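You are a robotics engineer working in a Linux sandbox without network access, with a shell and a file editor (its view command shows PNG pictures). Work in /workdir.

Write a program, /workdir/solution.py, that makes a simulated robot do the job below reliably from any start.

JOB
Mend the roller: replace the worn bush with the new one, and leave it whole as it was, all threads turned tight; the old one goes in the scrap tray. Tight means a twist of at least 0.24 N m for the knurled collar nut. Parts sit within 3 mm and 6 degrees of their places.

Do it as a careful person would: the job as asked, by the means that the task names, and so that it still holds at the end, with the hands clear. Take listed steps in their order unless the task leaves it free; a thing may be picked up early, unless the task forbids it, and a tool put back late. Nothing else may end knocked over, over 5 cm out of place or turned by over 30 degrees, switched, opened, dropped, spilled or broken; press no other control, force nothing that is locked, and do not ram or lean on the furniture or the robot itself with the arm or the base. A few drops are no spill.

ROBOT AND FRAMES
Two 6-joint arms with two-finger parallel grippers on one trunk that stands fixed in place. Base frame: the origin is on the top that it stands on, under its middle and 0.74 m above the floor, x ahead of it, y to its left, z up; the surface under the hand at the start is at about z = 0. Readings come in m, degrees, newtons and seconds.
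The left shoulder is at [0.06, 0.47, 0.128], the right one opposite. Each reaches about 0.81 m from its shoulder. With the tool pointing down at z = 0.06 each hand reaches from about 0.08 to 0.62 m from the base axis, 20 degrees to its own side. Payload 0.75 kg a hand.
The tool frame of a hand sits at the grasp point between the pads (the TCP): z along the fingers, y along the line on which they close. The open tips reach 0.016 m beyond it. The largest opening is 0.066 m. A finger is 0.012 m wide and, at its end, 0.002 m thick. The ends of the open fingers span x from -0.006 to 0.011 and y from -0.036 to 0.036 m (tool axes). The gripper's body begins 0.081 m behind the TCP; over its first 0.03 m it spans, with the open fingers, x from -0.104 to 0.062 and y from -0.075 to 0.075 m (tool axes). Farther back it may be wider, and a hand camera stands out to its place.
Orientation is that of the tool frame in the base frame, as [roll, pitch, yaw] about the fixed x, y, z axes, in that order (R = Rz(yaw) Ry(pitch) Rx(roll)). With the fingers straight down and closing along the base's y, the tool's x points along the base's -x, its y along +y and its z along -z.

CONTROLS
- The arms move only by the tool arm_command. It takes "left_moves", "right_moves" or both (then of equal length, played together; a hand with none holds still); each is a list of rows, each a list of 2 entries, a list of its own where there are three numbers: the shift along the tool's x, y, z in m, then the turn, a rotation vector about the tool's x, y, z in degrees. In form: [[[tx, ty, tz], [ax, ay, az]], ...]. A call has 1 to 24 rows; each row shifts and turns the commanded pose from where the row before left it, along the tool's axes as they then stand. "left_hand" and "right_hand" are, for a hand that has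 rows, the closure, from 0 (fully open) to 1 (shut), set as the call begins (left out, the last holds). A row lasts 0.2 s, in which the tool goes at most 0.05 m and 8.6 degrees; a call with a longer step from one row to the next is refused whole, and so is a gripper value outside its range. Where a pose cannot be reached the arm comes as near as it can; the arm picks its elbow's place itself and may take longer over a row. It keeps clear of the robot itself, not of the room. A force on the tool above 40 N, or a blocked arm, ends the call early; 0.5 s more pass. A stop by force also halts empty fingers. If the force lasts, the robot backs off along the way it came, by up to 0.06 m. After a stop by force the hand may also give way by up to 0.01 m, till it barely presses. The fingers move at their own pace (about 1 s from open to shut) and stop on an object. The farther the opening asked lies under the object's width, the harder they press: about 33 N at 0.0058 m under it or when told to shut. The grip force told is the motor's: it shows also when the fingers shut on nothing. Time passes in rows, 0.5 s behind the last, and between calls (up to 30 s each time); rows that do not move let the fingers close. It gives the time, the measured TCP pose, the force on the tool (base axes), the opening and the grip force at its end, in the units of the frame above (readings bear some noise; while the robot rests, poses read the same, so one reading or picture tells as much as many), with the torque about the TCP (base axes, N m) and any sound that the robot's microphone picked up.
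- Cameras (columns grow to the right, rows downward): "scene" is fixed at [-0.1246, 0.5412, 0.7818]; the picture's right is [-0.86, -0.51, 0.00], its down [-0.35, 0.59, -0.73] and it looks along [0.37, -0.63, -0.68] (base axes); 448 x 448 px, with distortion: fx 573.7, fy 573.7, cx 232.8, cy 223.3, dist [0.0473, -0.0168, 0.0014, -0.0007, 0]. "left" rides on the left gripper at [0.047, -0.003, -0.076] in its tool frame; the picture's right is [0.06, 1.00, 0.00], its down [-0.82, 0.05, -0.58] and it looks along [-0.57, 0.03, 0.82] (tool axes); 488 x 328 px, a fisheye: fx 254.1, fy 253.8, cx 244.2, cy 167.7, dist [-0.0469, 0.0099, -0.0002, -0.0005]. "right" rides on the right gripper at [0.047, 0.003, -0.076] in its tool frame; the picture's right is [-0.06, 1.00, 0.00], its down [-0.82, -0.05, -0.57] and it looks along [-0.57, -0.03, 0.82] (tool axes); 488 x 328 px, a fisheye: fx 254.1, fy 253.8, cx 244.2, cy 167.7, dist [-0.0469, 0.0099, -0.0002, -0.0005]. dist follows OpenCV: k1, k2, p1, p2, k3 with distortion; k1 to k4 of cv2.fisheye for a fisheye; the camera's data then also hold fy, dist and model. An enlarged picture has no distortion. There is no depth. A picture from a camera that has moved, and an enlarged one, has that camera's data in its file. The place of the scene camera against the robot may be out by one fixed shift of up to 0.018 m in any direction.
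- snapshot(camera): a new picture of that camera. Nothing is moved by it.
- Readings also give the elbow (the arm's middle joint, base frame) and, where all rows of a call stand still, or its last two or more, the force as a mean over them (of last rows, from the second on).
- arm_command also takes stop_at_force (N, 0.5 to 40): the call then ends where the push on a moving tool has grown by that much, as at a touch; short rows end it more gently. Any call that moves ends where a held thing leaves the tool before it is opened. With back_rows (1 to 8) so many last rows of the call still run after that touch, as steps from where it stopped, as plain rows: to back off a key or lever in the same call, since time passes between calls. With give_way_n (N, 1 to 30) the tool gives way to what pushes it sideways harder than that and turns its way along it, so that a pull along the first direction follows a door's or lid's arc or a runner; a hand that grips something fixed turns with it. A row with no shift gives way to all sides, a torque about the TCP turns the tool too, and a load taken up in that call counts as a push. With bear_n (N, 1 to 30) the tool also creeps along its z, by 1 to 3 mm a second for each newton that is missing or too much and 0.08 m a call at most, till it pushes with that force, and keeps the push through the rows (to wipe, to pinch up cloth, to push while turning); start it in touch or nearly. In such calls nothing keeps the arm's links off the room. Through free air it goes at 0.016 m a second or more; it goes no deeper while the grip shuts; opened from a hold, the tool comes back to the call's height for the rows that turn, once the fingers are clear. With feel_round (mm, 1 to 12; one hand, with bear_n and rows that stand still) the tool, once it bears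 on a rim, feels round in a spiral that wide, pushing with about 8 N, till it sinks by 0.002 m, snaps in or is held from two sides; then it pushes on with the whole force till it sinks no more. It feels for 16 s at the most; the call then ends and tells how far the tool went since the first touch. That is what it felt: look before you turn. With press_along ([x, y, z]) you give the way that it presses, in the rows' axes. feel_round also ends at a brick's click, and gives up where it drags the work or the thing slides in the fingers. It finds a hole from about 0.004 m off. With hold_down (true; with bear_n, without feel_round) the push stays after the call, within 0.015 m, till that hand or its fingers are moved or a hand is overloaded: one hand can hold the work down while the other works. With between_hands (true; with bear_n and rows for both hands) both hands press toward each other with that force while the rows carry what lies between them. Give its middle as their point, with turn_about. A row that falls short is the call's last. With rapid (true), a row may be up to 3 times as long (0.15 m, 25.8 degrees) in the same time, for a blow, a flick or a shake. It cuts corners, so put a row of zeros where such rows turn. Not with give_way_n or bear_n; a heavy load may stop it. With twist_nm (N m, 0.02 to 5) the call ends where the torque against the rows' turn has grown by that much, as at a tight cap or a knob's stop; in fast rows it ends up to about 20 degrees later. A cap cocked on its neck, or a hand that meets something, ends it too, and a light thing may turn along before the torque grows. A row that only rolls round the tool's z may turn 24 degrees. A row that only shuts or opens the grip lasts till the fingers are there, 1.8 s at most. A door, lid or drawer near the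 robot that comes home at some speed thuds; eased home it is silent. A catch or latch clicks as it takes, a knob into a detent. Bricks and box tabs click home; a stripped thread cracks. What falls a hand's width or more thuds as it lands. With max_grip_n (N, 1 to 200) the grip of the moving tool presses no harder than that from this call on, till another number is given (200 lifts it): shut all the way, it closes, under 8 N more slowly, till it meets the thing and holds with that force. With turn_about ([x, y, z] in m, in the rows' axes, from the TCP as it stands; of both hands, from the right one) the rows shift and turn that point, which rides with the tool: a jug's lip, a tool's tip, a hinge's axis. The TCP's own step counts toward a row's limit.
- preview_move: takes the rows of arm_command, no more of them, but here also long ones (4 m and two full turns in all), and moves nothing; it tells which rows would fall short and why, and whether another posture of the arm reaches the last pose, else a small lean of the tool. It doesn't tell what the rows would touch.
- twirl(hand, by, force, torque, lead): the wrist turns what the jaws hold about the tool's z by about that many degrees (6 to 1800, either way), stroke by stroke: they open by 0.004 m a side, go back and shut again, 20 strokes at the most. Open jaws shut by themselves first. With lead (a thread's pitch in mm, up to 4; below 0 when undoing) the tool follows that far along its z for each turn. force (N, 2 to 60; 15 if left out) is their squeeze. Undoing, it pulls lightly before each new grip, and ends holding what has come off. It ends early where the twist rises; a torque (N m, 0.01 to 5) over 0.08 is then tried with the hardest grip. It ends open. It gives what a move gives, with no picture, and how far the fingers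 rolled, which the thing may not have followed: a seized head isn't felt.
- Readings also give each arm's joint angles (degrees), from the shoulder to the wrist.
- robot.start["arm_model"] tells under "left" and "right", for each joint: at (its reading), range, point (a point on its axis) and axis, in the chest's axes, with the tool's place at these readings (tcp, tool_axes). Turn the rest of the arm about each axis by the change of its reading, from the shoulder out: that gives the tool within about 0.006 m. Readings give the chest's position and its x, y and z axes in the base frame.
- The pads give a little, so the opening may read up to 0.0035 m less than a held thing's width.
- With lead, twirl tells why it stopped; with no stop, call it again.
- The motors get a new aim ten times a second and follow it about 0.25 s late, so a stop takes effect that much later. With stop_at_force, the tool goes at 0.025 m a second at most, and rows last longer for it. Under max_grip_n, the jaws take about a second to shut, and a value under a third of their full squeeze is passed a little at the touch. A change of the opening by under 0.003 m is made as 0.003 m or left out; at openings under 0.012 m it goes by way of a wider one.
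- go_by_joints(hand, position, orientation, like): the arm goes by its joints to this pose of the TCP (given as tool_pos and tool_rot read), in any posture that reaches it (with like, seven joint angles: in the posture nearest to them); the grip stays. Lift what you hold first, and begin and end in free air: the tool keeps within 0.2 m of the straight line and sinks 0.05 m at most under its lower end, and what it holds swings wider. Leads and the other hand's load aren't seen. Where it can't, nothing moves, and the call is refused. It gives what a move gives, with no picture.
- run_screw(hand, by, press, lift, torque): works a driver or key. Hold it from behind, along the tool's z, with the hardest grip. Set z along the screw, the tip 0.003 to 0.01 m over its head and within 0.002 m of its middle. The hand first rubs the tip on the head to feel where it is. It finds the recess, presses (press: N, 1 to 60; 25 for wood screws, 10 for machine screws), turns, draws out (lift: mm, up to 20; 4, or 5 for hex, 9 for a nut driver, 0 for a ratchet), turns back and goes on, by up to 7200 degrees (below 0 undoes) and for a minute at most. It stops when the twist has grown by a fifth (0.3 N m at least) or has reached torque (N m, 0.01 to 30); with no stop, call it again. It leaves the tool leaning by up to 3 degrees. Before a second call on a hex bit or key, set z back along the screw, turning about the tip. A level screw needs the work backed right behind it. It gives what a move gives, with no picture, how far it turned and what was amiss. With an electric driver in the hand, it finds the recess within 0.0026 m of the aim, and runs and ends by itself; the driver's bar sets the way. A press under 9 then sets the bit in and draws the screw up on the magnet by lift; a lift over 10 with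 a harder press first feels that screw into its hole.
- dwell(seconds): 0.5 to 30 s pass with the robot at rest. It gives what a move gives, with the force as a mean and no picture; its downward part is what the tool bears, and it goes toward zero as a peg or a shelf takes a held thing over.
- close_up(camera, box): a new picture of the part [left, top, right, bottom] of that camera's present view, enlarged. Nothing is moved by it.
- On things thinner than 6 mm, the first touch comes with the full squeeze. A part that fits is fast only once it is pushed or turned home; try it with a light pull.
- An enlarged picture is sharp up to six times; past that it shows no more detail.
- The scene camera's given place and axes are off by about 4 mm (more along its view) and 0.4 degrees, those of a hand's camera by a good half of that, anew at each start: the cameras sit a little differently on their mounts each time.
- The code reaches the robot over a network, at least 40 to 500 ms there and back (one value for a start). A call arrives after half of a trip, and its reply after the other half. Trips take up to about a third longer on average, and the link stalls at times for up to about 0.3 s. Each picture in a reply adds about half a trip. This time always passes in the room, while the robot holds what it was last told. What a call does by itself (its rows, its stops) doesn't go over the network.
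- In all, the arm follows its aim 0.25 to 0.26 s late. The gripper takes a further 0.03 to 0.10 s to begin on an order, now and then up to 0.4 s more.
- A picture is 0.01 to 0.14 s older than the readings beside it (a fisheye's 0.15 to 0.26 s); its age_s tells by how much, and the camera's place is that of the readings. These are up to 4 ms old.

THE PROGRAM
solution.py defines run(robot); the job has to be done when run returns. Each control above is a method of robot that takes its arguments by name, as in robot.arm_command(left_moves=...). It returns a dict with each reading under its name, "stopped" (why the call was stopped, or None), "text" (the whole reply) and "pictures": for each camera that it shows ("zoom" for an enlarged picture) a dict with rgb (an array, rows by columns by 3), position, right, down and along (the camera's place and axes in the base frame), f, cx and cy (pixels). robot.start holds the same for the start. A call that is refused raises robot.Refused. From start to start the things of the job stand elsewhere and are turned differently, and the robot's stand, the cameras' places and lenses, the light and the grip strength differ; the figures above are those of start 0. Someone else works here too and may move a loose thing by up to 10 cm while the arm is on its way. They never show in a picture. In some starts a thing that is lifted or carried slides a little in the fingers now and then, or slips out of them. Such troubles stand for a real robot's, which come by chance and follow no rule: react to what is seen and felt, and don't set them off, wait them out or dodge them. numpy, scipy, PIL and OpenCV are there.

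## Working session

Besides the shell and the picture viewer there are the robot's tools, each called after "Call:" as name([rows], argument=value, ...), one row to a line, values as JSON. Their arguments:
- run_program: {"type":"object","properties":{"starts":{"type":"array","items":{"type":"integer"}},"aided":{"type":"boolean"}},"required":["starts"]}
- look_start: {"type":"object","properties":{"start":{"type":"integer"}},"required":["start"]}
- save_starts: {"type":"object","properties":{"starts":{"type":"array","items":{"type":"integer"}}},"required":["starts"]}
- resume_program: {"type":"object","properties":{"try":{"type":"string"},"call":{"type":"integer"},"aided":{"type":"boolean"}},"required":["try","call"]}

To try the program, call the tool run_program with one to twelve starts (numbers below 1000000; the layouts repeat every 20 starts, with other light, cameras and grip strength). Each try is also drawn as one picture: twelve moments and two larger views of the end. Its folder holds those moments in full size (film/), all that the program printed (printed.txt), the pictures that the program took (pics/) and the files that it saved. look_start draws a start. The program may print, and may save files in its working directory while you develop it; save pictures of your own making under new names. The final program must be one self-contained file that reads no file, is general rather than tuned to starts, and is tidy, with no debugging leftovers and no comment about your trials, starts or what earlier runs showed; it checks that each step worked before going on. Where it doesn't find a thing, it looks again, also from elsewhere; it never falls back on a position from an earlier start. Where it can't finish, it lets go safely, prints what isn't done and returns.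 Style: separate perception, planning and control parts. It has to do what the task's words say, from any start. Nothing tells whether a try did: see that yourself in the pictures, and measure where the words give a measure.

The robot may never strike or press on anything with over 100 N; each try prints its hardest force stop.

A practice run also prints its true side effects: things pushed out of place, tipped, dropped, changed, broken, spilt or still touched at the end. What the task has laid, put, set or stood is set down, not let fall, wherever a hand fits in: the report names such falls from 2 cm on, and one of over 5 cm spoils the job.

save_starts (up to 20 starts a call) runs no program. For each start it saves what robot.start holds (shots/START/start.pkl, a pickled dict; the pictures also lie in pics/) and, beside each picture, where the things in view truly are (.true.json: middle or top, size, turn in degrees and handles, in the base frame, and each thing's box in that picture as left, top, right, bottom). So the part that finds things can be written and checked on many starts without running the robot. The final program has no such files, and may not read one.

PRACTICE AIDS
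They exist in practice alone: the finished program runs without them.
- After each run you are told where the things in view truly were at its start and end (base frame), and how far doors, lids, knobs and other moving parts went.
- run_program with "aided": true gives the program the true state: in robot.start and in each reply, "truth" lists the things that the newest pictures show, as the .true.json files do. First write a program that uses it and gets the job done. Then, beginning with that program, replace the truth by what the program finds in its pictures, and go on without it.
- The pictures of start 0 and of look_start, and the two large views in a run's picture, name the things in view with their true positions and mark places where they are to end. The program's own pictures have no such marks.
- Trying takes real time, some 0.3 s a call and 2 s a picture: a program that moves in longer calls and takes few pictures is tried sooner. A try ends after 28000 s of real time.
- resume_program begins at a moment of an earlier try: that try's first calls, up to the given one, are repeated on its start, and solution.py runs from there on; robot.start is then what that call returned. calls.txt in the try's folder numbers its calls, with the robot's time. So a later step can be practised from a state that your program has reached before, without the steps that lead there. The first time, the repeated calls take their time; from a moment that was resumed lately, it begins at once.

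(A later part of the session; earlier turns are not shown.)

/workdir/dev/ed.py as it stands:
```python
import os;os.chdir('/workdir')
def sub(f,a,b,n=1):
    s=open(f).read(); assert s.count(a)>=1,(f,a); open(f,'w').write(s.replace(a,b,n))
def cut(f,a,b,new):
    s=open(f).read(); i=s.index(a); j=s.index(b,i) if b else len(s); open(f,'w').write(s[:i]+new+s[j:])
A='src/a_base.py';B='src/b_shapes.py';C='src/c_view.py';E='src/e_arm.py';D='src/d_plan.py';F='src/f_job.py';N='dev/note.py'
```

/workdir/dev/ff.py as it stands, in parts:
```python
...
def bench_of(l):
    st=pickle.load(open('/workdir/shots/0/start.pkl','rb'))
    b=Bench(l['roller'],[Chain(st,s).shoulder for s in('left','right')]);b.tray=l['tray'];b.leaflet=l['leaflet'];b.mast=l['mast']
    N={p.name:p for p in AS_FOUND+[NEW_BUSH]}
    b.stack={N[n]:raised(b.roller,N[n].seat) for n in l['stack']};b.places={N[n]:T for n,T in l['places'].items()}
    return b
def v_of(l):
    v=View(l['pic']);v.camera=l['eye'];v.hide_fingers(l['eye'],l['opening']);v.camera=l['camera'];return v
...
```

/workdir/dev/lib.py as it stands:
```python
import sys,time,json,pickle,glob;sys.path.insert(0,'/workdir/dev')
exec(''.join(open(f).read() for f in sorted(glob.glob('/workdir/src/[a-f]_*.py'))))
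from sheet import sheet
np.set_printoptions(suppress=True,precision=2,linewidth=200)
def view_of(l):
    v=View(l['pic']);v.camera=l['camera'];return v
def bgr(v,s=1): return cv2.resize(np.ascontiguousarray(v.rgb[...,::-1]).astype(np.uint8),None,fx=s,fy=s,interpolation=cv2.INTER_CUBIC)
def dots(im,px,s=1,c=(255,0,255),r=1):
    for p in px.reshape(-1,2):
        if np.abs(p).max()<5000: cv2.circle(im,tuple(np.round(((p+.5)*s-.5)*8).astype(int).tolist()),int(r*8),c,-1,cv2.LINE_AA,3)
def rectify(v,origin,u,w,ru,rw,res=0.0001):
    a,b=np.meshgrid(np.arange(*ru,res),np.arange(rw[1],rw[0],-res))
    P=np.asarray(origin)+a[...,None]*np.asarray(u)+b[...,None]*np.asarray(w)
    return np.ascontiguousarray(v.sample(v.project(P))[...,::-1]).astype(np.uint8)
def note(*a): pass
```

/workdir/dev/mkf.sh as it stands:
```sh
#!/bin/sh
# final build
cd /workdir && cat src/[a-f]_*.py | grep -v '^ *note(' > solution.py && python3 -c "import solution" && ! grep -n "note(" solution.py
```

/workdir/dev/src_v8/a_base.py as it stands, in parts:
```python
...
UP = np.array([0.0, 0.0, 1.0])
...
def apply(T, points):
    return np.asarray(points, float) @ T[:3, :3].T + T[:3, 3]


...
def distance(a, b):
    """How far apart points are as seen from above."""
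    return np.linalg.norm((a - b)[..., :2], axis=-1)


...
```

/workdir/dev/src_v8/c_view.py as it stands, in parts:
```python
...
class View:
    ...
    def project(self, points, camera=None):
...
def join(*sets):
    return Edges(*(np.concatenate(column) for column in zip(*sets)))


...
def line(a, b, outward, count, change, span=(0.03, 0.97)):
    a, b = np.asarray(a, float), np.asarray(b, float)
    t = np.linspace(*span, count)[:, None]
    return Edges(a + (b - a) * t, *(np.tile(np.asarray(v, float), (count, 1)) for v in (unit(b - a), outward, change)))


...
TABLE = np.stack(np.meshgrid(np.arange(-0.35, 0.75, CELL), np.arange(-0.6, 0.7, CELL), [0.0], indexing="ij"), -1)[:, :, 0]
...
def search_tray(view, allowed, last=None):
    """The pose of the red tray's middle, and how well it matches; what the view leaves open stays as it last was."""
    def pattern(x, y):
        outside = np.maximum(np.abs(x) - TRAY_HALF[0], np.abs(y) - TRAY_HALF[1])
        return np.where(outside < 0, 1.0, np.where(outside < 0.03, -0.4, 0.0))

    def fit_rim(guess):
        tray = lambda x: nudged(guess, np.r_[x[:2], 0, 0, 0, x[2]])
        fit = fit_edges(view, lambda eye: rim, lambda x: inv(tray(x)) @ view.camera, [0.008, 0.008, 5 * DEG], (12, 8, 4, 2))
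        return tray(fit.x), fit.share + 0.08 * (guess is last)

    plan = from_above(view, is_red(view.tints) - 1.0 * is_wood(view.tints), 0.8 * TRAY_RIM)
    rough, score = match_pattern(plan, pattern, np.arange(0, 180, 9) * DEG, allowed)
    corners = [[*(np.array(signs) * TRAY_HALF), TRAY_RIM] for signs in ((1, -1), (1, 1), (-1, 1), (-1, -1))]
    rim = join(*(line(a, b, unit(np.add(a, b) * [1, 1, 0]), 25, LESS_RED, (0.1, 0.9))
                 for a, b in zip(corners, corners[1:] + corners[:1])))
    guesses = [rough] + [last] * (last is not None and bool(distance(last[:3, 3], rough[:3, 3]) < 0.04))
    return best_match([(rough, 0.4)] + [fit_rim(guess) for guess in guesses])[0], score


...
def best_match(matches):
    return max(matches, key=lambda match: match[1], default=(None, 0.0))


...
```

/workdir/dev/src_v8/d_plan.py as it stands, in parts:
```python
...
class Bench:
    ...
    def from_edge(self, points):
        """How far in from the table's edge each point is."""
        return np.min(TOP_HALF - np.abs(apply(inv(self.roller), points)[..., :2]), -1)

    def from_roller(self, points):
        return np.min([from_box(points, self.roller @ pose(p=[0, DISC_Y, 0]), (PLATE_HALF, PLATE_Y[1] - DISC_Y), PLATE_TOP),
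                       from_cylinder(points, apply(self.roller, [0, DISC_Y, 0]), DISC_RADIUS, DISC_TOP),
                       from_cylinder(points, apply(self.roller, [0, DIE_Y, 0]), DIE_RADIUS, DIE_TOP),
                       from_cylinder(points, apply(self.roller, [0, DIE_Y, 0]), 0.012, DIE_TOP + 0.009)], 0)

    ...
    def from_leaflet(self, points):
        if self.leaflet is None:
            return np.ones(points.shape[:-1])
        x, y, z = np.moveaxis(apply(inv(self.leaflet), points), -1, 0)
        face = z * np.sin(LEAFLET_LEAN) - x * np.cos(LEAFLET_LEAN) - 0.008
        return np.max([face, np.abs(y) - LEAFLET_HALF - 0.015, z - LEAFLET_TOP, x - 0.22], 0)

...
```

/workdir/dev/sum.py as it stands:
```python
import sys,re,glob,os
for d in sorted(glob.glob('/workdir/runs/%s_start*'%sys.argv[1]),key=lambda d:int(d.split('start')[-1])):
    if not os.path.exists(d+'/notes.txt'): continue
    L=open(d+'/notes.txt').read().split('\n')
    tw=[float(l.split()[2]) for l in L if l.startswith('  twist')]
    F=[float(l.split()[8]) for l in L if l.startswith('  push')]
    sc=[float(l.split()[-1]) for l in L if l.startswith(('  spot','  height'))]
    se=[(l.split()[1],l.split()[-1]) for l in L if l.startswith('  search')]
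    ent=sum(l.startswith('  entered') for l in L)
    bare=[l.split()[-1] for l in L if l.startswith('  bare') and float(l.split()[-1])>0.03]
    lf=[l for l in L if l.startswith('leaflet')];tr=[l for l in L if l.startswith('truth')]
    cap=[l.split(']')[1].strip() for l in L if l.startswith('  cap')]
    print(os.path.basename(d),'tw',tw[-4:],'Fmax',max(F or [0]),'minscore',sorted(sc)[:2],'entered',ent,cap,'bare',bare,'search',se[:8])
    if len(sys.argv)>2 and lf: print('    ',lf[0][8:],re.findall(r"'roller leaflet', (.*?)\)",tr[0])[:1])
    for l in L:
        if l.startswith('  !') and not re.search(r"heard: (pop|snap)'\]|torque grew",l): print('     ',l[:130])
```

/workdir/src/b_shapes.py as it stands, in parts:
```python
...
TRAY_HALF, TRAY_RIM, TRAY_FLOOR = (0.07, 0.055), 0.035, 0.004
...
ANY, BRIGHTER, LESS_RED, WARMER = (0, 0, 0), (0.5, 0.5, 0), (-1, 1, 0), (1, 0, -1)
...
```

```bash
cd /workdir; python3 dev/sum.py 049 | grep -v "^      " | cut -c1-120; for r in 222 223 224 226 227 228; do grep -A14 "put_on collar nut" runs/049_start$r/notes.txt | grep "entered\|seat" | cut -c1-100 | tail -2; done; grep -h "out of reach" runs/04[49]*/notes.txt | cut -c1-200 | head
```

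```text
049_start222 tw [0.28, 0.38, 0.43, 0.5] Fmax 18.7 minscore [0.04, 0.18] entered 7 ['snap'] bare [] search [('grease', '0
049_start223 tw [0.29, 0.37, 0.39, 0.49] Fmax 16.2 minscore [0.05, 0.1] entered 7 ['snap'] bare [] search [('worn', '0.1
049_start224 tw [0.35, 0.41, 0.43, 0.54] Fmax 14.9 minscore [0.6, 0.61] entered 7 ['snap'] bare [] search []
049_start225 tw [0.32, 0.36, 0.4, 0.45] Fmax 12.4 minscore [0.06, 0.13] entered 6 [] bare [] search [('grease', '0.0')]
049_start226 tw [0.2, 0.27, 0.39, 0.46] Fmax 15.3 minscore [0.14, 0.57] entered 7 ['snap'] bare [] search []
049_start227 tw [0.26, 0.31, 0.44, 0.54] Fmax 14.8 minscore [0.03, 0.12] entered 7 ['snap'] bare [] search [('new', '0.7
049_start228 tw [0.31, 0.43, 0.44, 0.53] Fmax 16.0 minscore [0.04, 0.13] entered 7 ['snap'] bare [] search [('worn', '0.
049_start229 tw [0.27, 0.36, 0.44, 0.51] Fmax 21.1 minscore [0.05, 0.13] entered 7 ['snap'] bare [] search [('new', '0.6
049_start230 tw [0.07, 0.25, 0.38, 0.47] Fmax 17.2 minscore [0.05, 0.19] entered 7 ['snap'] bare [] search [('new', '0.7
049_start232 tw [0.22, 0.36, 0.42, 0.48] Fmax 14.9 minscore [0.15, 0.22] entered 7 ['snap'] bare [] search []
049_start234 tw [0.33, 0.42, 0.41, 0.47] Fmax 15.2 minscore [0.13, 0.16] entered 7 ['snap'] bare [] search []
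049_start236 tw [0.38, 0.4, 0.43, 0.47] Fmax 16.9 minscore [0.54, 0.58] entered 7 ['snap'] bare [] search []
  entered [-0.   0.4  0.6] [-0.1  0.   0. ] [2.1 0.9 9.7]
  seat [-0.1  0.4  0.5] [-0.3 -0.   0. ] [ 0.8  1.6 10.9]
  entered [-0.3  0.1  1.8] [ 0.1 -0.1 -0.2] [-1.8  1.5  9.1]
  seat [-0.2  0.3  1.6] [-0.6 -0.2 -0.1] [-4.7  3.5 15.2]
  entered [-0.2  0.2  2.5] [-0.2 -0.2 -0.1] [ 0.6 -1.7  4.7]
  seat [-0.2  0.1  2.5] [-0.3 -0.2 -0.1] [-0.3  0.2 11.9]
  entered [-0.3  0.3  1.4] [-0.1 -0.  -0. ] [ 1.4 -1.6  5.1]
  seat [-0.4  0.3  1.3] [-0.5 -0.1 -0. ] [-3.1  4.1 11.8]
  entered [-0.2 -0.1  1.1] [ 0.2  0.1 -0.1] [-1.4  3.1  1.4]
  seat [-0.2  0.   1. ] [ 0.   0.  -0.1] [-0.3  1.7  9.9]
  entered [-0.4 -0.3  1.8] [0.1 0.1 0.1] [-0.3 -0.1  6.4]
  seat [-0.4 -0.1  1.7] [-0.3 -0.2 -0. ] [-2.5  3.5  9.3]
  ! 345 arm_command ["left hand out of reach, approached as far as the arm can: row 2 (row 2: the arm would meet the robot's body; short by 0.003 m and 0.0 degrees)"]
```

```bash
cd /workdir; sh dev/mkf.sh; python3 dev/lint.py; diff solution.py dev/final_v1.py; cp solution.py dev/final_v2.py
```

```text
long lines []
blank runs [] 2115
223c223
<            width=36, seat=89, mouths=[114.5, 100.5], hold=(0, 21), tint=[(-0.3, -0.6, -0.9), (0.1, 0.25, 0.6)])
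---
>            width=36, seat=89, mouths=[114.5, 98], hold=(0, 21), tint=[(-0.3, -0.6, -0.9), (0.1, 0.25, 0.6)])
```

Call:
run_program(starts=[1012,1013,1014,1015,1016,1017,1018,1019,1020,1021,1022,1023])

```text
start 1012: the program ran to its end; ended at 1017 s after 547 calls; force stops 0; side effects: none; picture: runs/050_start1012/film.png
truly, at the start (base frame, m): new bush middle [0.337, 0.008, 0.022], turned -159.0 degrees; steel sleeve middle [0.24, 0.1, 0.058], turned -90.0 degrees; thrust collar middle [0.24, 0.1, 0.084], turned -90.0 degrees; knurled collar nut middle [0.24, 0.1, 0.097], turned -90.0 degrees; grease nipple cap middle [0.24, 0.1, 0.113], turned -90.0 degrees; scrap tray top [0.286, -0.137, 0.004], turned 15.0 degrees; scrap tray middle [0.286, -0.137, 0.018], turned 15.0 degrees; roller leaflet middle [0.522, 0.224, 0.133], turned -90.0 degrees
truly, at the end (base frame, m): steel sleeve middle [0.24, 0.099, 0.058], turned -85.0 degrees; thrust collar middle [0.24, 0.099, 0.084], turned -90.0 degrees; knurled collar nut middle [0.24, 0.1, 0.097], turned 132.0 degrees; grease nipple cap middle [0.24, 0.1, 0.113], turned -90.0 degrees; worn bush middle [0.284, -0.138, 0.026], turned -91.0 degrees; scrap tray top [0.286, -0.137, 0.004], turned 15.0 degrees; roller leaflet middle [0.522, 0.224, 0.133], turned -90.0 degrees; scrap tray middle [0.286, -0.137, 0.018], turned 15.0 degrees
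The roller is mended and the worn bush is in the scrap tray.

start 1013: the program ran to its end; ended at 1047 s after 538 calls; force stops 0; side effects: none; picture: runs/050_start1013/film.png
truly, at the start (base frame, m): new bush middle [0.315, -0.039, 0.022], turned -32.0 degrees; steel sleeve middle [0.24, 0.1, 0.058], turned -90.0 degrees; thrust collar middle [0.24, 0.1, 0.084], turned -90.0 degrees; knurled collar nut middle [0.24, 0.1, 0.097], turned -90.0 degrees; grease nipple cap middle [0.24, 0.1, 0.113], turned -90.0 degrees; scrap tray top [0.258, -0.17, 0.004], turned 120.0 degrees; scrap tray middle [0.258, -0.17, 0.018], turned 120.0 degrees; roller leaflet middle [0.498, 0.017, 0.133], turned -90.0 degrees
truly, at the end (base frame, m): steel sleeve middle [0.24, 0.099, 0.058], turned -86.0 degrees; thrust collar middle [0.241, 0.099, 0.084], turned -95.0 degrees; knurled collar nut middle [0.24, 0.1, 0.097], turned -100.0 degrees; grease nipple cap middle [0.24, 0.1, 0.113], turned -90.0 degrees; worn bush middle [0.259, -0.172, 0.026], turned -90.0 degrees; scrap tray top [0.258, -0.17, 0.004], turned 120.0 degrees; scrap tray middle [0.258, -0.17, 0.018], turned 120.0 degrees
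The roller is mended and the worn bush is in the scrap tray.

start 1014: the program ran to its end; ended at 1075 s after 561 calls; force stops 0; side effects: none; picture: runs/050_start1014/film.png
truly, at the start (base frame, m): new bush middle [0.195, -0.072, 0.022], turned -51.0 degrees; steel sleeve middle [0.14, 0.1, 0.058], turned -90.0 degrees; thrust collar middle [0.14, 0.1, 0.084], turned -90.0 degrees; knurled collar nut middle [0.14, 0.1, 0.097], turned -90.0 degrees; grease nipple cap middle [0.14, 0.1, 0.113], turned -90.0 degrees; scrap tray top [0.16, -0.25, 0.004], turned -93.0 degrees; roller leaflet middle [0.366, 0.005, 0.133], turned -94.0 degrees; scrap tray middle [0.16, -0.25, 0.018], turned -93.0 degrees
truly, at the end (base frame, m): new bush middle [0.14, 0.1, 0.056], turned -51.0 degrees; steel sleeve middle [0.14, 0.1, 0.058], turned -88.0 degrees; thrust collar middle [0.14, 0.099, 0.084], turned -86.0 degrees; knurled collar nut middle [0.14, 0.1, 0.097], turned 122.0 degrees; grease nipple cap middle [0.14, 0.1, 0.113], turned -90.0 degrees; worn bush middle [0.16, -0.246, 0.026], turned -92.0 degrees; scrap tray top [0.16, -0.25, 0.004], turned -93.0 degrees; scrap tray middle [0.16, -0.25, 0.018], turned -93.0 degrees
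Trouble: the worn bush slipped from the right hand.
The roller is mended and the worn bush is in the scrap tray.

start 1015: the program ran to its end; ended at 1122 s after 566 calls; force stops 0; side effects: none; picture: runs/050_start1015/film.png
truly, at the start (base frame, m): new bush middle [0.357, -0.066, 0.022], turned 174.0 degrees; steel sleeve middle [0.29, 0.1, 0.058], turned -90.0 degrees; thrust collar middle [0.29, 0.1, 0.084], turned -90.0 degrees; knurled collar nut middle [0.29, 0.1, 0.097], turned -90.0 degrees; grease nipple cap middle [0.29, 0.1, 0.113], turned -90.0 degrees; scrap tray top [0.31, -0.25, 0.004], turned -93.0 degrees; roller leaflet middle [0.544, 0.098, 0.133], turned -98.0 degrees; scrap tray middle [0.31, -0.25, 0.018], turned -93.0 degrees
truly, at the end (base frame, m): new bush middle [0.29, 0.1, 0.056], turned 131.0 degrees; steel sleeve middle [0.291, 0.1, 0.058], turned -88.0 degrees; thrust collar middle [0.29, 0.099, 0.084], turned -91.0 degrees; knurled collar nut middle [0.29, 0.1, 0.097], turned 115.0 degrees; grease nipple cap middle [0.29, 0.1, 0.113], turned -90.0 degrees; worn bush middle [0.31, -0.252, 0.026], turned -92.0 degrees; scrap tray top [0.31, -0.25, 0.004], turned -93.0 degrees; scrap tray middle [0.31, -0.25, 0.018], turned -93.0 degrees
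Trouble: the collar nut slipped from the left hand.
The roller is mended and the worn bush is in the scrap tray.

start 1016: the program ran to its end; ended at 1017 s after 526 calls; force stops 0; side effects: none; picture: runs/050_start1016/film.png
truly, at the start (base frame, m): new bush middle [0.068, -0.096, 0.022], turned -116.0 degrees; steel sleeve middle [0.09, 0.1, 0.058], turned -90.0 degrees; thrust collar middle [0.09, 0.1, 0.084], turned -90.0 degrees; knurled collar nut middle [0.09, 0.1, 0.097], turned -90.0 degrees; grease nipple cap middle [0.09, 0.1, 0.113], turned -90.0 degrees; scrap tray top [0.11, -0.25, 0.004], turned -93.0 degrees; roller leaflet middle [0.319, 0.134, 0.133], turned -84.0 degrees; scrap tray middle [0.11, -0.25, 0.018], turned -93.0 degrees
truly, at the end (base frame, m): steel sleeve middle [0.09, 0.099, 0.058], turned -89.0 degrees; thrust collar middle [0.09, 0.099, 0.084], turned -90.0 degrees; knurled collar nut middle [0.09, 0.1, 0.097], turned 118.0 degrees; grease nipple cap middle [0.09, 0.1, 0.113], turned -90.0 degrees; worn bush middle [0.11, -0.244, 0.026], turned -90.0 degrees; scrap tray top [0.11, -0.25, 0.004], turned -93.0 degrees; roller leaflet middle [0.319, 0.134, 0.133], turned -84.0 degrees; scrap tray middle [0.11, -0.25, 0.018], turned -93.0 degrees
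The roller is mended and the worn bush is in the scrap tray.

start 1017: the program ran to its end; ended at 1134 s after 550 calls; force stops 0; side effects: none; picture: runs/050_start1017/film.png
truly, at the start (base frame, m): new bush middle [0.214, -0.021, 0.022], turned -89.0 degrees; steel sleeve middle [0.29, 0.1, 0.058], turned -90.0 degrees; thrust collar middle [0.29, 0.1, 0.084], turned -90.0 degrees; knurled collar nut middle [0.29, 0.1, 0.097], turned -90.0 degrees; grease nipple cap middle [0.29, 0.1, 0.113], turned -90.0 degrees; scrap tray top [0.332, -0.136, 0.004], turned 87.0 degrees; scrap tray middle [0.332, -0.136, 0.018], turned 87.0 degrees; roller leaflet middle [0.558, 0.173, 0.133], turned -92.0 degrees
truly, at the end (base frame, m): steel sleeve middle [0.29, 0.1, 0.058], turned -85.0 degrees; thrust collar middle [0.29, 0.099, 0.084], turned -90.0 degrees; knurled collar nut middle [0.29, 0.1, 0.097], turned 117.0 degrees; grease nipple cap middle [0.29, 0.1, 0.113], turned -91.0 degrees; worn bush middle [0.335, -0.137, 0.026], turned -90.0 degrees; scrap tray top [0.332, -0.136, 0.004], turned 87.0 degrees; scrap tray middle [0.332, -0.136, 0.018], turned 87.0 degrees
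The roller is mended and the worn bush is in the scrap tray.

start 1018: the program ran to its end; ended at 984 s after 529 calls; force stops 0; side effects: none; picture: runs/050_start1018/film.png
truly, at the start (base frame, m): new bush middle [0.149, -0.069, 0.022], turned 134.0 degrees; steel sleeve middle [0.29, 0.05, 0.058], turned -90.0 degrees; thrust collar middle [0.29, 0.05, 0.084], turned -90.0 degrees; knurled collar nut middle [0.29, 0.05, 0.097], turned -90.0 degrees; grease nipple cap middle [0.29, 0.05, 0.113], turned -90.0 degrees; scrap tray top [0.31, -0.3, 0.004], turned -93.0 degrees; roller leaflet middle [0.523, 0.15, 0.133], turned -77.0 degrees; scrap tray middle [0.31, -0.3, 0.018], turned -93.0 degrees
truly, at the end (base frame, m): steel sleeve middle [0.29, 0.05, 0.058], turned -88.0 degrees; thrust collar middle [0.291, 0.05, 0.084], turned -90.0 degrees; knurled collar nut middle [0.29, 0.05, 0.097], turned 125.0 degrees; grease nipple cap middle [0.29, 0.05, 0.113], turned -90.0 degrees; worn bush middle [0.311, -0.3, 0.026], turned -92.0 degrees; scrap tray top [0.31, -0.3, 0.004], turned -93.0 degrees; scrap tray middle [0.31, -0.3, 0.018], turned -93.0 degrees
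The roller is mended and the worn bush is in the scrap tray.

start 1019: the program ran to its end; ended at 953 s after 503 calls; force stops 0; side effects: none; picture: runs/050_start1019/film.png
truly, at the start (base frame, m): new bush middle [0.153, 0.032, 0.022], turned -174.0 degrees; steel sleeve middle [0.19, 0.15, 0.058], turned -90.0 degrees; thrust collar middle [0.19, 0.15, 0.084], turned -90.0 degrees; knurled collar nut middle [0.19, 0.15, 0.097], turned -90.0 degrees; grease nipple cap middle [0.19, 0.15, 0.113], turned -90.0 degrees; scrap tray top [0.21, -0.2, 0.004], turned -93.0 degrees; roller leaflet middle [0.429, 0.09, 0.133], turned -98.0 degrees; scrap tray middle [0.21, -0.2, 0.018], turned -93.0 degrees
truly, at the end (base frame, m): steel sleeve middle [0.19, 0.149, 0.058], turned -89.0 degrees; thrust collar middle [0.19, 0.149, 0.084], turned -90.0 degrees; knurled collar nut middle [0.19, 0.15, 0.097], turned 119.0 degrees; grease nipple cap middle [0.19, 0.15, 0.113], turned -90.0 degrees; worn bush middle [0.209, -0.198, 0.026], turned -91.0 degrees; scrap tray top [0.21, -0.2, 0.004], turned -93.0 degrees; scrap tray middle [0.21, -0.2, 0.018], turned -93.0 degrees; roller leaflet middle [0.429, 0.09, 0.133], turned -98.0 degrees
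The roller is mended and the worn bush is in the scrap tray.

start 1020: the program ran to its end; ended at 1029 s after 495 calls; force stops 0; side effects: none; picture: runs/050_start1020/film.png
truly, at the start (base frame, m): new bush middle [0.161, 0.047, 0.022], turned -64.0 degrees; steel sleeve middle [0.29, 0.15, 0.058], turned -90.0 degrees; thrust collar middle [0.29, 0.15, 0.084], turned -90.0 degrees; knurled collar nut middle [0.29, 0.15, 0.097], turned -90.0 degrees; grease nipple cap middle [0.29, 0.15, 0.113], turned -90.0 degrees; scrap tray top [0.31, -0.2, 0.004], turned -93.0 degrees; roller leaflet middle [0.515, 0.05, 0.133], turned -90.0 degrees; scrap tray middle [0.31, -0.2, 0.018], turned -93.0 degrees
truly, at the end (base frame, m): steel sleeve middle [0.29, 0.149, 0.058], turned -82.0 degrees; thrust collar middle [0.29, 0.15, 0.084], turned -90.0 degrees; knurled collar nut middle [0.29, 0.15, 0.097], turned 117.0 degrees; grease nipple cap middle [0.29, 0.15, 0.113], turned -90.0 degrees; worn bush middle [0.312, -0.201, 0.026], turned -90.0 degrees; scrap tray top [0.31, -0.2, 0.004], turned -93.0 degrees; scrap tray middle [0.31, -0.2, 0.018], turned -93.0 degrees
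Trouble: the steel sleeve slipped from the left hand.
The roller is mended and the worn bush is in the scrap tray.

start 1021: the program ran to its end; ended at 1170 s after 500 calls; force stops 0; side effects: none; picture: runs/050_start1021/film.png
truly, at the start (base frame, m): new bush middle [0.175, -0.054, 0.022], turned 128.0 degrees; steel sleeve middle [0.09, 0.15, 0.058], turned -90.0 degrees; thrust collar middle [0.09, 0.15, 0.084], turned -90.0 degrees; knurled collar nut middle [0.09, 0.15, 0.097], turned -90.0 degrees; grease nipple cap middle [0.09, 0.15, 0.113], turned -90.0 degrees; scrap tray top [0.11, -0.2, 0.004], turned -93.0 degrees; roller leaflet middle [0.366, 0.134, 0.133], turned -92.0 degrees
truly, at the end (base frame, m): steel sleeve middle [0.09, 0.151, 0.058], turned -85.0 degrees; thrust collar middle [0.09, 0.15, 0.084], turned -90.0 degrees; knurled collar nut middle [0.09, 0.15, 0.097], turned 119.0 degrees; grease nipple cap middle [0.09, 0.15, 0.113], turned -90.0 degrees; worn bush middle [0.11, -0.2, 0.026], turned -90.0 degrees; scrap tray top [0.11, -0.2, 0.004], turned -93.0 degrees; roller leaflet middle [0.366, 0.134, 0.133], turned -92.0 degrees; scrap tray middle [0.11, -0.2, 0.018], turned -93.0 degrees
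The roller is mended and the worn bush is in the scrap tray.

start 1022: the program ran to its end; ended at 1088 s after 547 calls; force stops 0; side effects: none; picture: runs/050_start1022/film.png
truly, at the start (base frame, m): new bush middle [0.143, 0.058, 0.022], turned -60.0 degrees; steel sleeve middle [0.09, 0.15, 0.058], turned -90.0 degrees; thrust collar middle [0.09, 0.15, 0.084], turned -90.0 degrees; knurled collar nut middle [0.09, 0.15, 0.097], turned -90.0 degrees; grease nipple cap middle [0.09, 0.15, 0.113], turned -90.0 degrees; scrap tray top [0.11, -0.2, 0.004], turned -93.0 degrees; roller leaflet middle [0.351, 0.188, 0.133], turned -90.0 degrees
truly, at the end (base frame, m): steel sleeve middle [0.09, 0.15, 0.058], turned -85.0 degrees; thrust collar middle [0.09, 0.149, 0.084], turned -92.0 degrees; knurled collar nut middle [0.09, 0.15, 0.097], turned 14.0 degrees; grease nipple cap middle [0.09, 0.15, 0.113], turned -90.0 degrees; worn bush middle [0.11, -0.199, 0.026], turned -82.0 degrees; scrap tray top [0.11, -0.2, 0.004], turned -93.0 degrees; roller leaflet middle [0.351, 0.188, 0.133], turned -90.0 degrees; scrap tray middle [0.11, -0.2, 0.018], turned -93.0 degrees
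Trouble: the collar nut slipped from the left hand.
The roller is mended and the worn bush is in the scrap tray.

start 1023: the program ran to its end; ended at 1124 s after 572 calls; force stops 0; side effects: none; picture: runs/050_start1023/film.png
truly, at the start (base frame, m): new bush middle [0.321, -0.043, 0.022], turned 41.0 degrees; steel sleeve middle [0.24, 0.1, 0.058], turned -90.0 degrees; thrust collar middle [0.24, 0.1, 0.084], turned -90.0 degrees; knurled collar nut middle [0.24, 0.1, 0.097], turned -90.0 degrees; grease nipple cap middle [0.24, 0.1, 0.113], turned -90.0 degrees; scrap tray top [0.222, -0.172, 0.004], turned 178.0 degrees; scrap tray middle [0.222, -0.172, 0.018], turned 178.0 degrees; roller leaflet middle [0.508, 0.067, 0.133], turned -91.0 degrees
truly, at the end (base frame, m): steel sleeve middle [0.241, 0.1, 0.058], turned -87.0 degrees; thrust collar middle [0.24, 0.1, 0.084], turned -91.0 degrees; knurled collar nut middle [0.24, 0.1, 0.097], turned -116.0 degrees; grease nipple cap middle [0.24, 0.1, 0.113], turned -90.0 degrees; worn bush middle [0.203, -0.171, 0.026], turned -98.0 degrees; scrap tray top [0.222, -0.172, 0.004], turned 178.0 degrees; scrap tray middle [0.222, -0.172, 0.018], turned 178.0 degrees
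Trouble: the thrust collar slipped from the left hand.
Trouble: the worn bush slipped from the left hand.
The roller is mended and the worn bush is in the scrap tray.
```

View /workdir/runs/050_start1023/film.png

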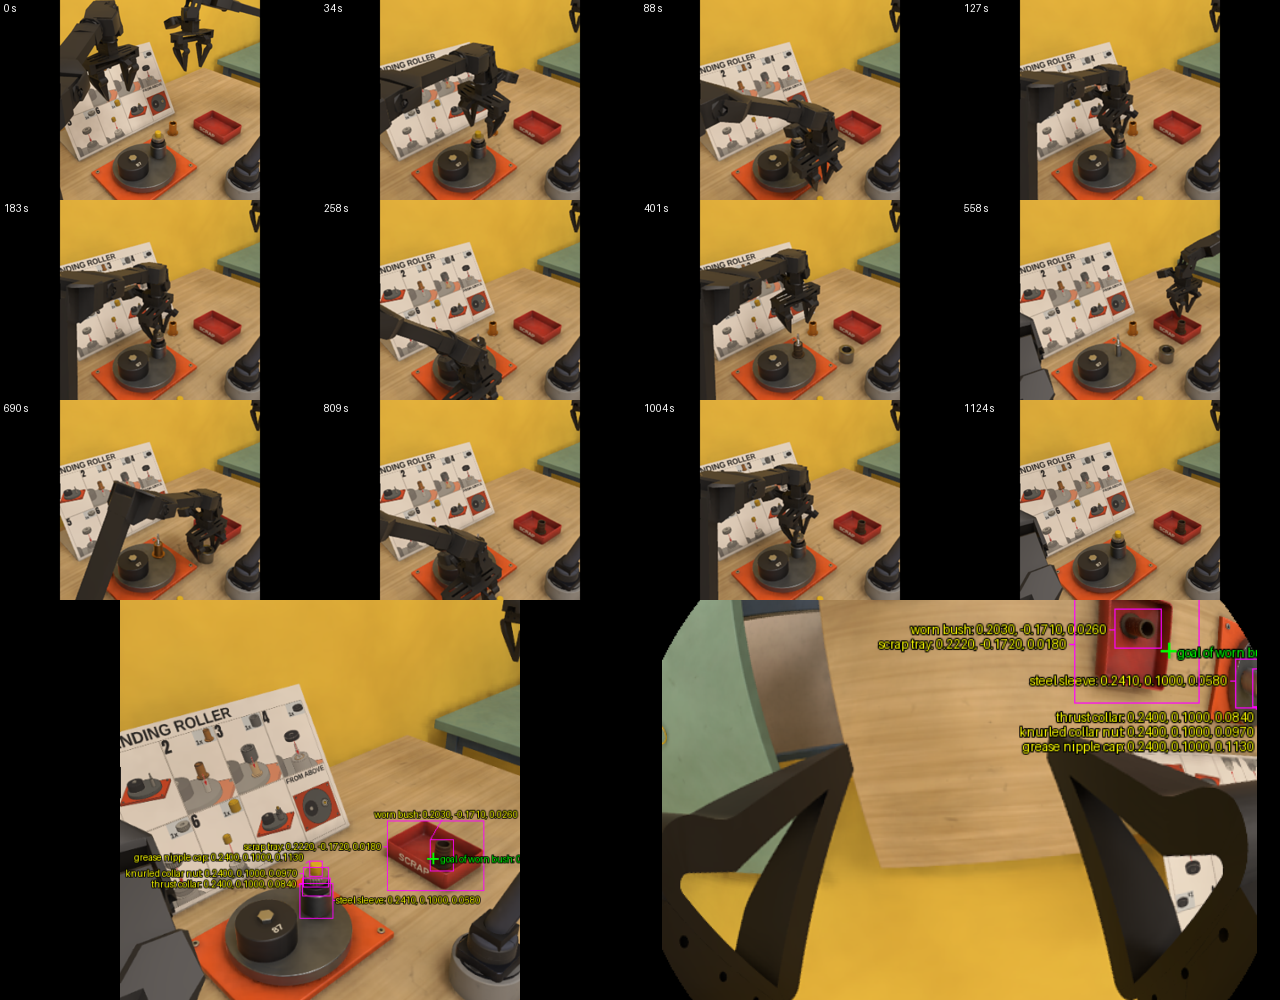

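```bash
cd /workdir; python3 - <<'EOF'
import cv2,glob,numpy as np
ims=[]
for s in range(1012,1024):
    f=sorted(glob.glob('/workdir/runs/050_start%d/pics/*_left.png'%s))[-1]
    im=cv2.resize(cv2.imread(f)[40:240,144:344],(300,300),interpolation=cv2.INTER_CUBIC);cv2.putText(im,str(s),(5,20),0,.6,(255,255,255),2);ims.append(im)
cv2.imwrite('/workdir/dev/a.png',np.vstack([np.hstack(ims[:6]),np.hstack(ims[6:])]))
EOF
```

```text
(no output)
```

View /workdir/dev/a.png

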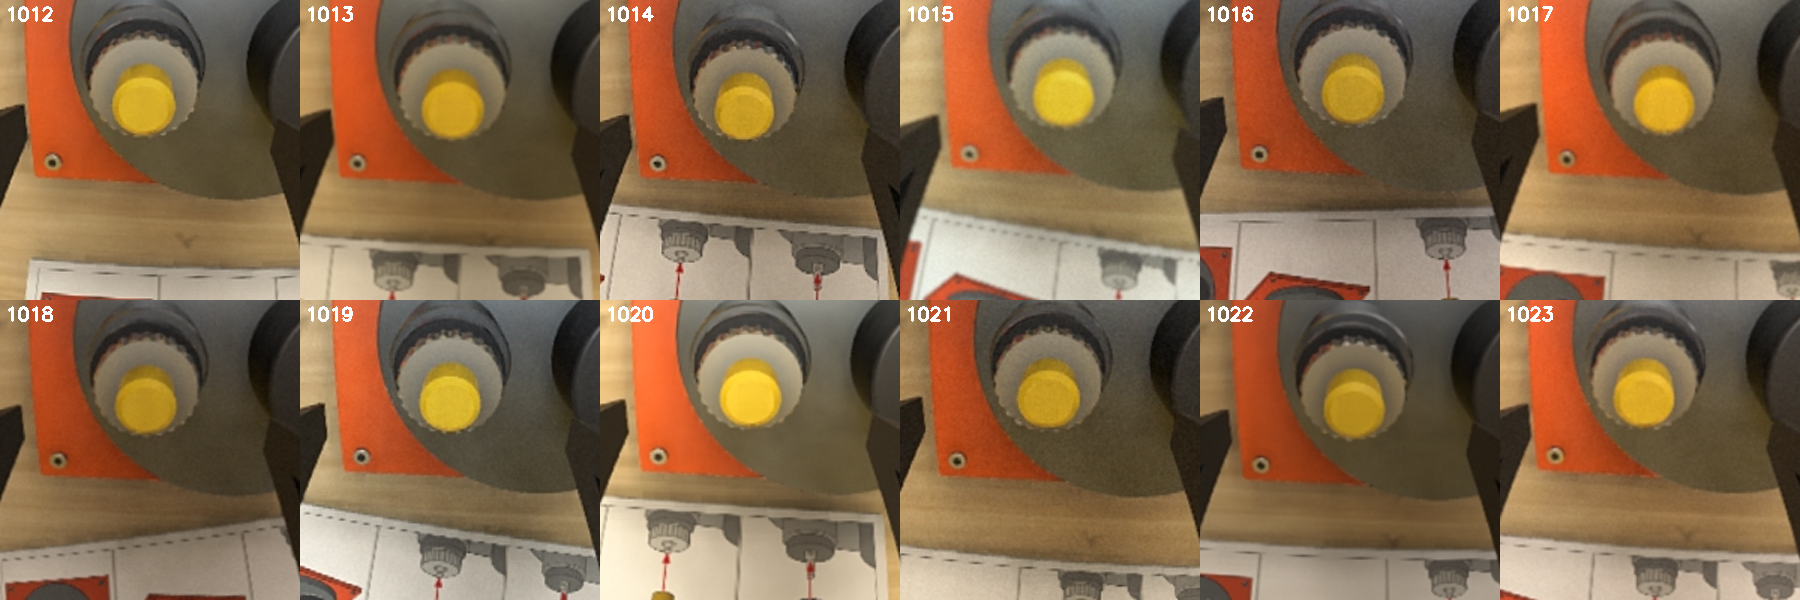

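```bash
cd /workdir; grep -B1 "^tray\|^truth" runs/044_start203/notes.txt runs/049_start223/notes.txt | cut -c1-190; cd dev; cat > tv.py <<'EOF'
from ff import *
L=open('/workdir/runs/044_start203/notes.txt').read().split('\n');i=[k for k,l in enumerate(L) if l.startswith('tray')][-1];k=int([l for l in L[:i] if l.startswith('  look')][-1].split()[1])
LOG,_=pickle.load(open('/workdir/runs/044_start203/log.pkl','rb'));l=LOG[k];v=v_of(l);im=bgr(v,2)
for T,c in((l['tray'],(0,255,0)),(LOG[k+1]['tray'],(255,255,0))):
    cs=[[*(np.array(s)*TRAY_HALF),TRAY_RIM] for s in((1,-1),(1,1),(-1,1),(-1,-1))]
    dots(im,v.project(apply(T,join(*(line(a,b,UP,25,ANY) for a,b in zip(cs,cs[1:]+cs[:1]))).points)),2,c,1.5)
cv2.imwrite('a.png',im)
EOF
python3 tv.py
```

```text
runs/044_start203/notes.txt-leaflet (array([410.,  45.,   0.]), 0) 1.1
runs/044_start203/notes.txt:tray (array([ 218.4, -182.9,    0. ]), -2) 1.28
--
runs/044_start203/notes.txt-  look 48 right t 482.6 fix [-1.8 -2.6 -2.8] 0.53 27 at [ -20.5 -334.8  171.1] 0
runs/044_start203/notes.txt:tray (array([ 200., -185.,    0.]), 0) 0.8
--
runs/044_start203/notes.txt-  height grease nipple cap [238.   90.3 107. ] 0.81
runs/044_start203/notes.txt:truth [('roller leaflet', [0.508, 0.067], -91.0), ('scrap tray', [0.222, -0.172], 178.0)]
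--
runs/049_start223/notes.txt-leaflet (array([410.,  65.,   0.]), 0) 1.12
runs/049_start223/notes.txt:tray (array([ 220.4, -166.2,    0. ]), -2) 1.36
--
runs/049_start223/notes.txt-  look 55 right t 577.6 fix [0.4 0.2 0.5] 1.0 34 at [ -21.  -331.4  170.4] 0
runs/049_start223/notes.txt:tray (array([ 220.3, -169.5,    0. ]), -3) 0.74
--
runs/049_start223/notes.txt-  height grease nipple cap [240.1 104.8 105. ] 0.85
runs/049_start223/notes.txt:truth [('scrap tray', [0.222, -0.172], 178.0), ('roller leaflet', [0.508, 0.067], -91.0)]
```

View /workdir/dev/a.png

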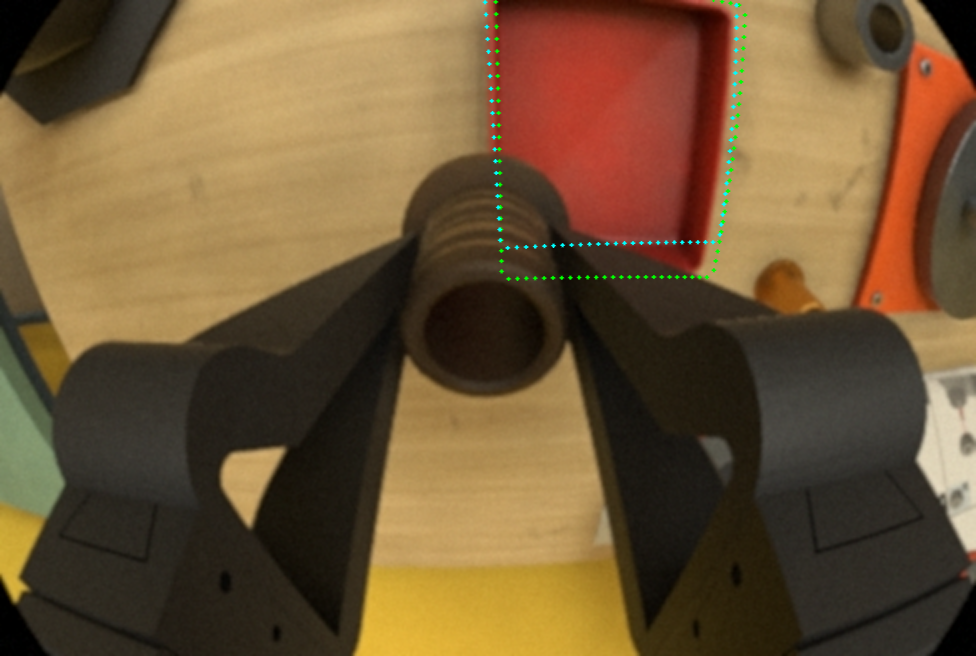

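```bash
cd /workdir/dev; cat > tv2.py <<'EOF'
from ff import *
import re
rows=[]
for d in sorted(glob.glob('/workdir/runs/0[34][0-9]_start*')):
    if d.split('/')[-1][:3] not in('038','040','041','044','049'): continue
    L=open(d+'/notes.txt').read().split('\n');LOG,_=pickle.load(open(d+'/log.pkl','rb'))
    tr=[x for l in LOG for x in l['truth'] or [] if x['name']=='scrap tray' and 'centre' in x];pin=[x for l in LOG[:8] for x in l['truth'] or [] if x['name']=='steel sleeve']
    I=[k for k,l in enumerate(L) if l.startswith('tray')]
    if len(I)<2 or not tr: continue
    k=int([l for l in L[:I[-1]] if l.startswith('  look')][-1].split()[1]);l=LOG[k]
    true=np.array(tr[0]['centre'])*[1,1,0]+(l['roller'][:3,3]-pin[0]['centre'])*[1,1,0]
    v=v_of(l);b=bench_of(l);free=(b.from_roller(TABLE)>0.01)&(b.from_leaflet(TABLE)>0.02)&(b.from_edge(TABLE)>0)
    now=search_tray(v,free,l['tray'])[0]
    rows.append((d.split('/')[-1],*(round(1000*float(distance(T[:3,3],true))) for T in(l['tray'],LOG[k+1]['tray'],now))))
a=np.array([r[1:] for r in rows]);print(len(a),'mean',a.mean(0),'max',a.max(0));print([r for r in rows if max(r[1:])>9])
EOF
python3 tv2.py; cd ..; cat > /tmp/e1.py <<'EOF'
exec(open('/workdir/dev/ed.py').read())
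sub(C,"return best_match([(rough, 0.4)] +","return best_match([(guesses[-1], 0.4)] +")
EOF
python3 /tmp/e1.py; cd dev; python3 tv2.py
```

```text
58 mean [2.76 3.41 3.41] max [ 9 20 20]
[('044_start203', 2, 20, 20)]
58 mean [2.76 3.41 3.1 ] max [ 9 20  7]
[('044_start203', 2, 20, 2)]
```

```bash
cd /workdir && cmp solution.py dev/final_v2.py && echo same; cat dev/mkf.sh; sh dev/mkf.sh; python3 dev/lint.py; diff dev/final_v2.py solution.py; wc solution.py; ls
```

```text
same
#!/bin/sh
# final build
cd /workdir && cat src/[a-f]_*.py | grep -v '^ *note(' > solution.py && python3 -c "import solution" && ! grep -n "note(" solution.py
long lines []
blank runs [] 2115
558c558
<     return best_match([(rough, 0.4)] + [fit_rim(guess) for guess in guesses])[0], score
---
>     return best_match([(guesses[-1], 0.4)] + [fit_rim(guess) for guess in guesses])[0], score
  2115  12917 104561 solution.py
dev
pics
runs
shots
solution.py
src
start0
```

```bash
cd /workdir && sed -n 520,575p solution.py
```

```text
        at = np.unravel_index(np.argmax(score), score.shape)
        if score[at] > best[1]:
            best = (pose(turn(UP * yaw), TABLE[at]), float(score[at]))
    return best


def half_turned(roller):
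    """The roller's pose with pin and die changing places."""
    return roller @ pose(turn(UP * np.pi), [0, 2 * DISC_Y, 0])


def search_plate(view):
    """The roller's rough pose from the orange of its plate; it may as well be half turned."""
    def pattern(x, y):
        outside = np.maximum(np.abs(x) - PLATE_HALF, np.abs(y) - (PLATE_Y[1] - DISC_Y))
        return np.where((outside < 0) & (np.hypot(x, y) > DISC_RADIUS), 1.0, np.where(outside < 0.025, -0.7, 0.0))

    middle = match_pattern(from_above(view, is_orange(view.tints), 0.02), pattern, np.arange(-90, 90, 6) * DEG)[0]
    return middle @ pose(p=[0, -DISC_Y, 0])


def search_tray(view, allowed, last=None):
    """The pose of the red tray's middle, and how well it matches; what the view leaves open stays as it last was."""
    def pattern(x, y):
        outside = np.maximum(np.abs(x) - TRAY_HALF[0], np.abs(y) - TRAY_HALF[1])
        return np.where(outside < 0, 1.0, np.where(outside < 0.03, -0.4, 0.0))

    def fit_rim(guess):
        tray = lambda x: nudged(guess, np.r_[x[:2], 0, 0, 0, x[2]])
        fit = fit_edges(view, lambda eye: rim, lambda x: inv(tray(x)) @ view.camera, [0.008, 0.008, 5 * DEG], (12, 8, 4, 2))
        return tray(fit.x), fit.share + 0.08 * (guess is last)

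    plan = from_above(view, is_red(view.tints) - 1.0 * is_wood(view.tints), 0.8 * TRAY_RIM)
    rough, score = match_pattern(plan, pattern, np.arange(0, 180, 9) * DEG, allowed)
    corners = [[*(np.array(signs) * TRAY_HALF), TRAY_RIM] for signs in ((1, -1), (1, 1), (-1, 1), (-1, -1))]
    rim = join(*(line(a, b, unit(np.add(a, b) * [1, 1, 0]), 25, LESS_RED, (0.1, 0.9))
                 for a, b in zip(corners, corners[1:] + corners[:1])))
    guesses = [rough] + [last] * (last is not None and bool(distance(last[:3, 3], rough[:3, 3]) < 0.04))
    return best_match([(guesses[-1], 0.4)] + [fit_rim(guess) for guess in guesses])[0], score


def search_leaflet(views, allowed):
    """The pose of the middle of the leaflet's foot, x away from the robot, and how well it matches."""
    def pattern(x, y):
        board = (x > 0) & (x < 0.035) & (np.abs(y) < LEAFLET_HALF)
        return np.where(board, 1.0, np.where((x > -0.025) & (x < 0.02) & (np.abs(y) < LEAFLET_HALF + 0.04), -1.0, 0.0))

    plans = np.array([from_above(view, is_white(view.tints) - 1.0 * is_wood(view.tints), 0.0) for view in views])
    plan = np.where(plans.min(0) < -0.5, -0.6, 0.6 * plans.max(0)).astype(np.float32)
    return match_pattern(plan, pattern, np.arange(-45, 46, 3) * DEG, allowed)


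def part_edges(part, eye):
    """The rims and side outlines of a part that can be seen from the eye, in the part's frame."""
    sets = [ring([0, 0, z], r, int(2400 * r) + 16, ANY) for r, z in np.vstack([part.outer, part.inner]) if r > 0]
    away, bearing = np.hypot(*eye[:2]), np.arctan2(eye[1], eye[0])
```

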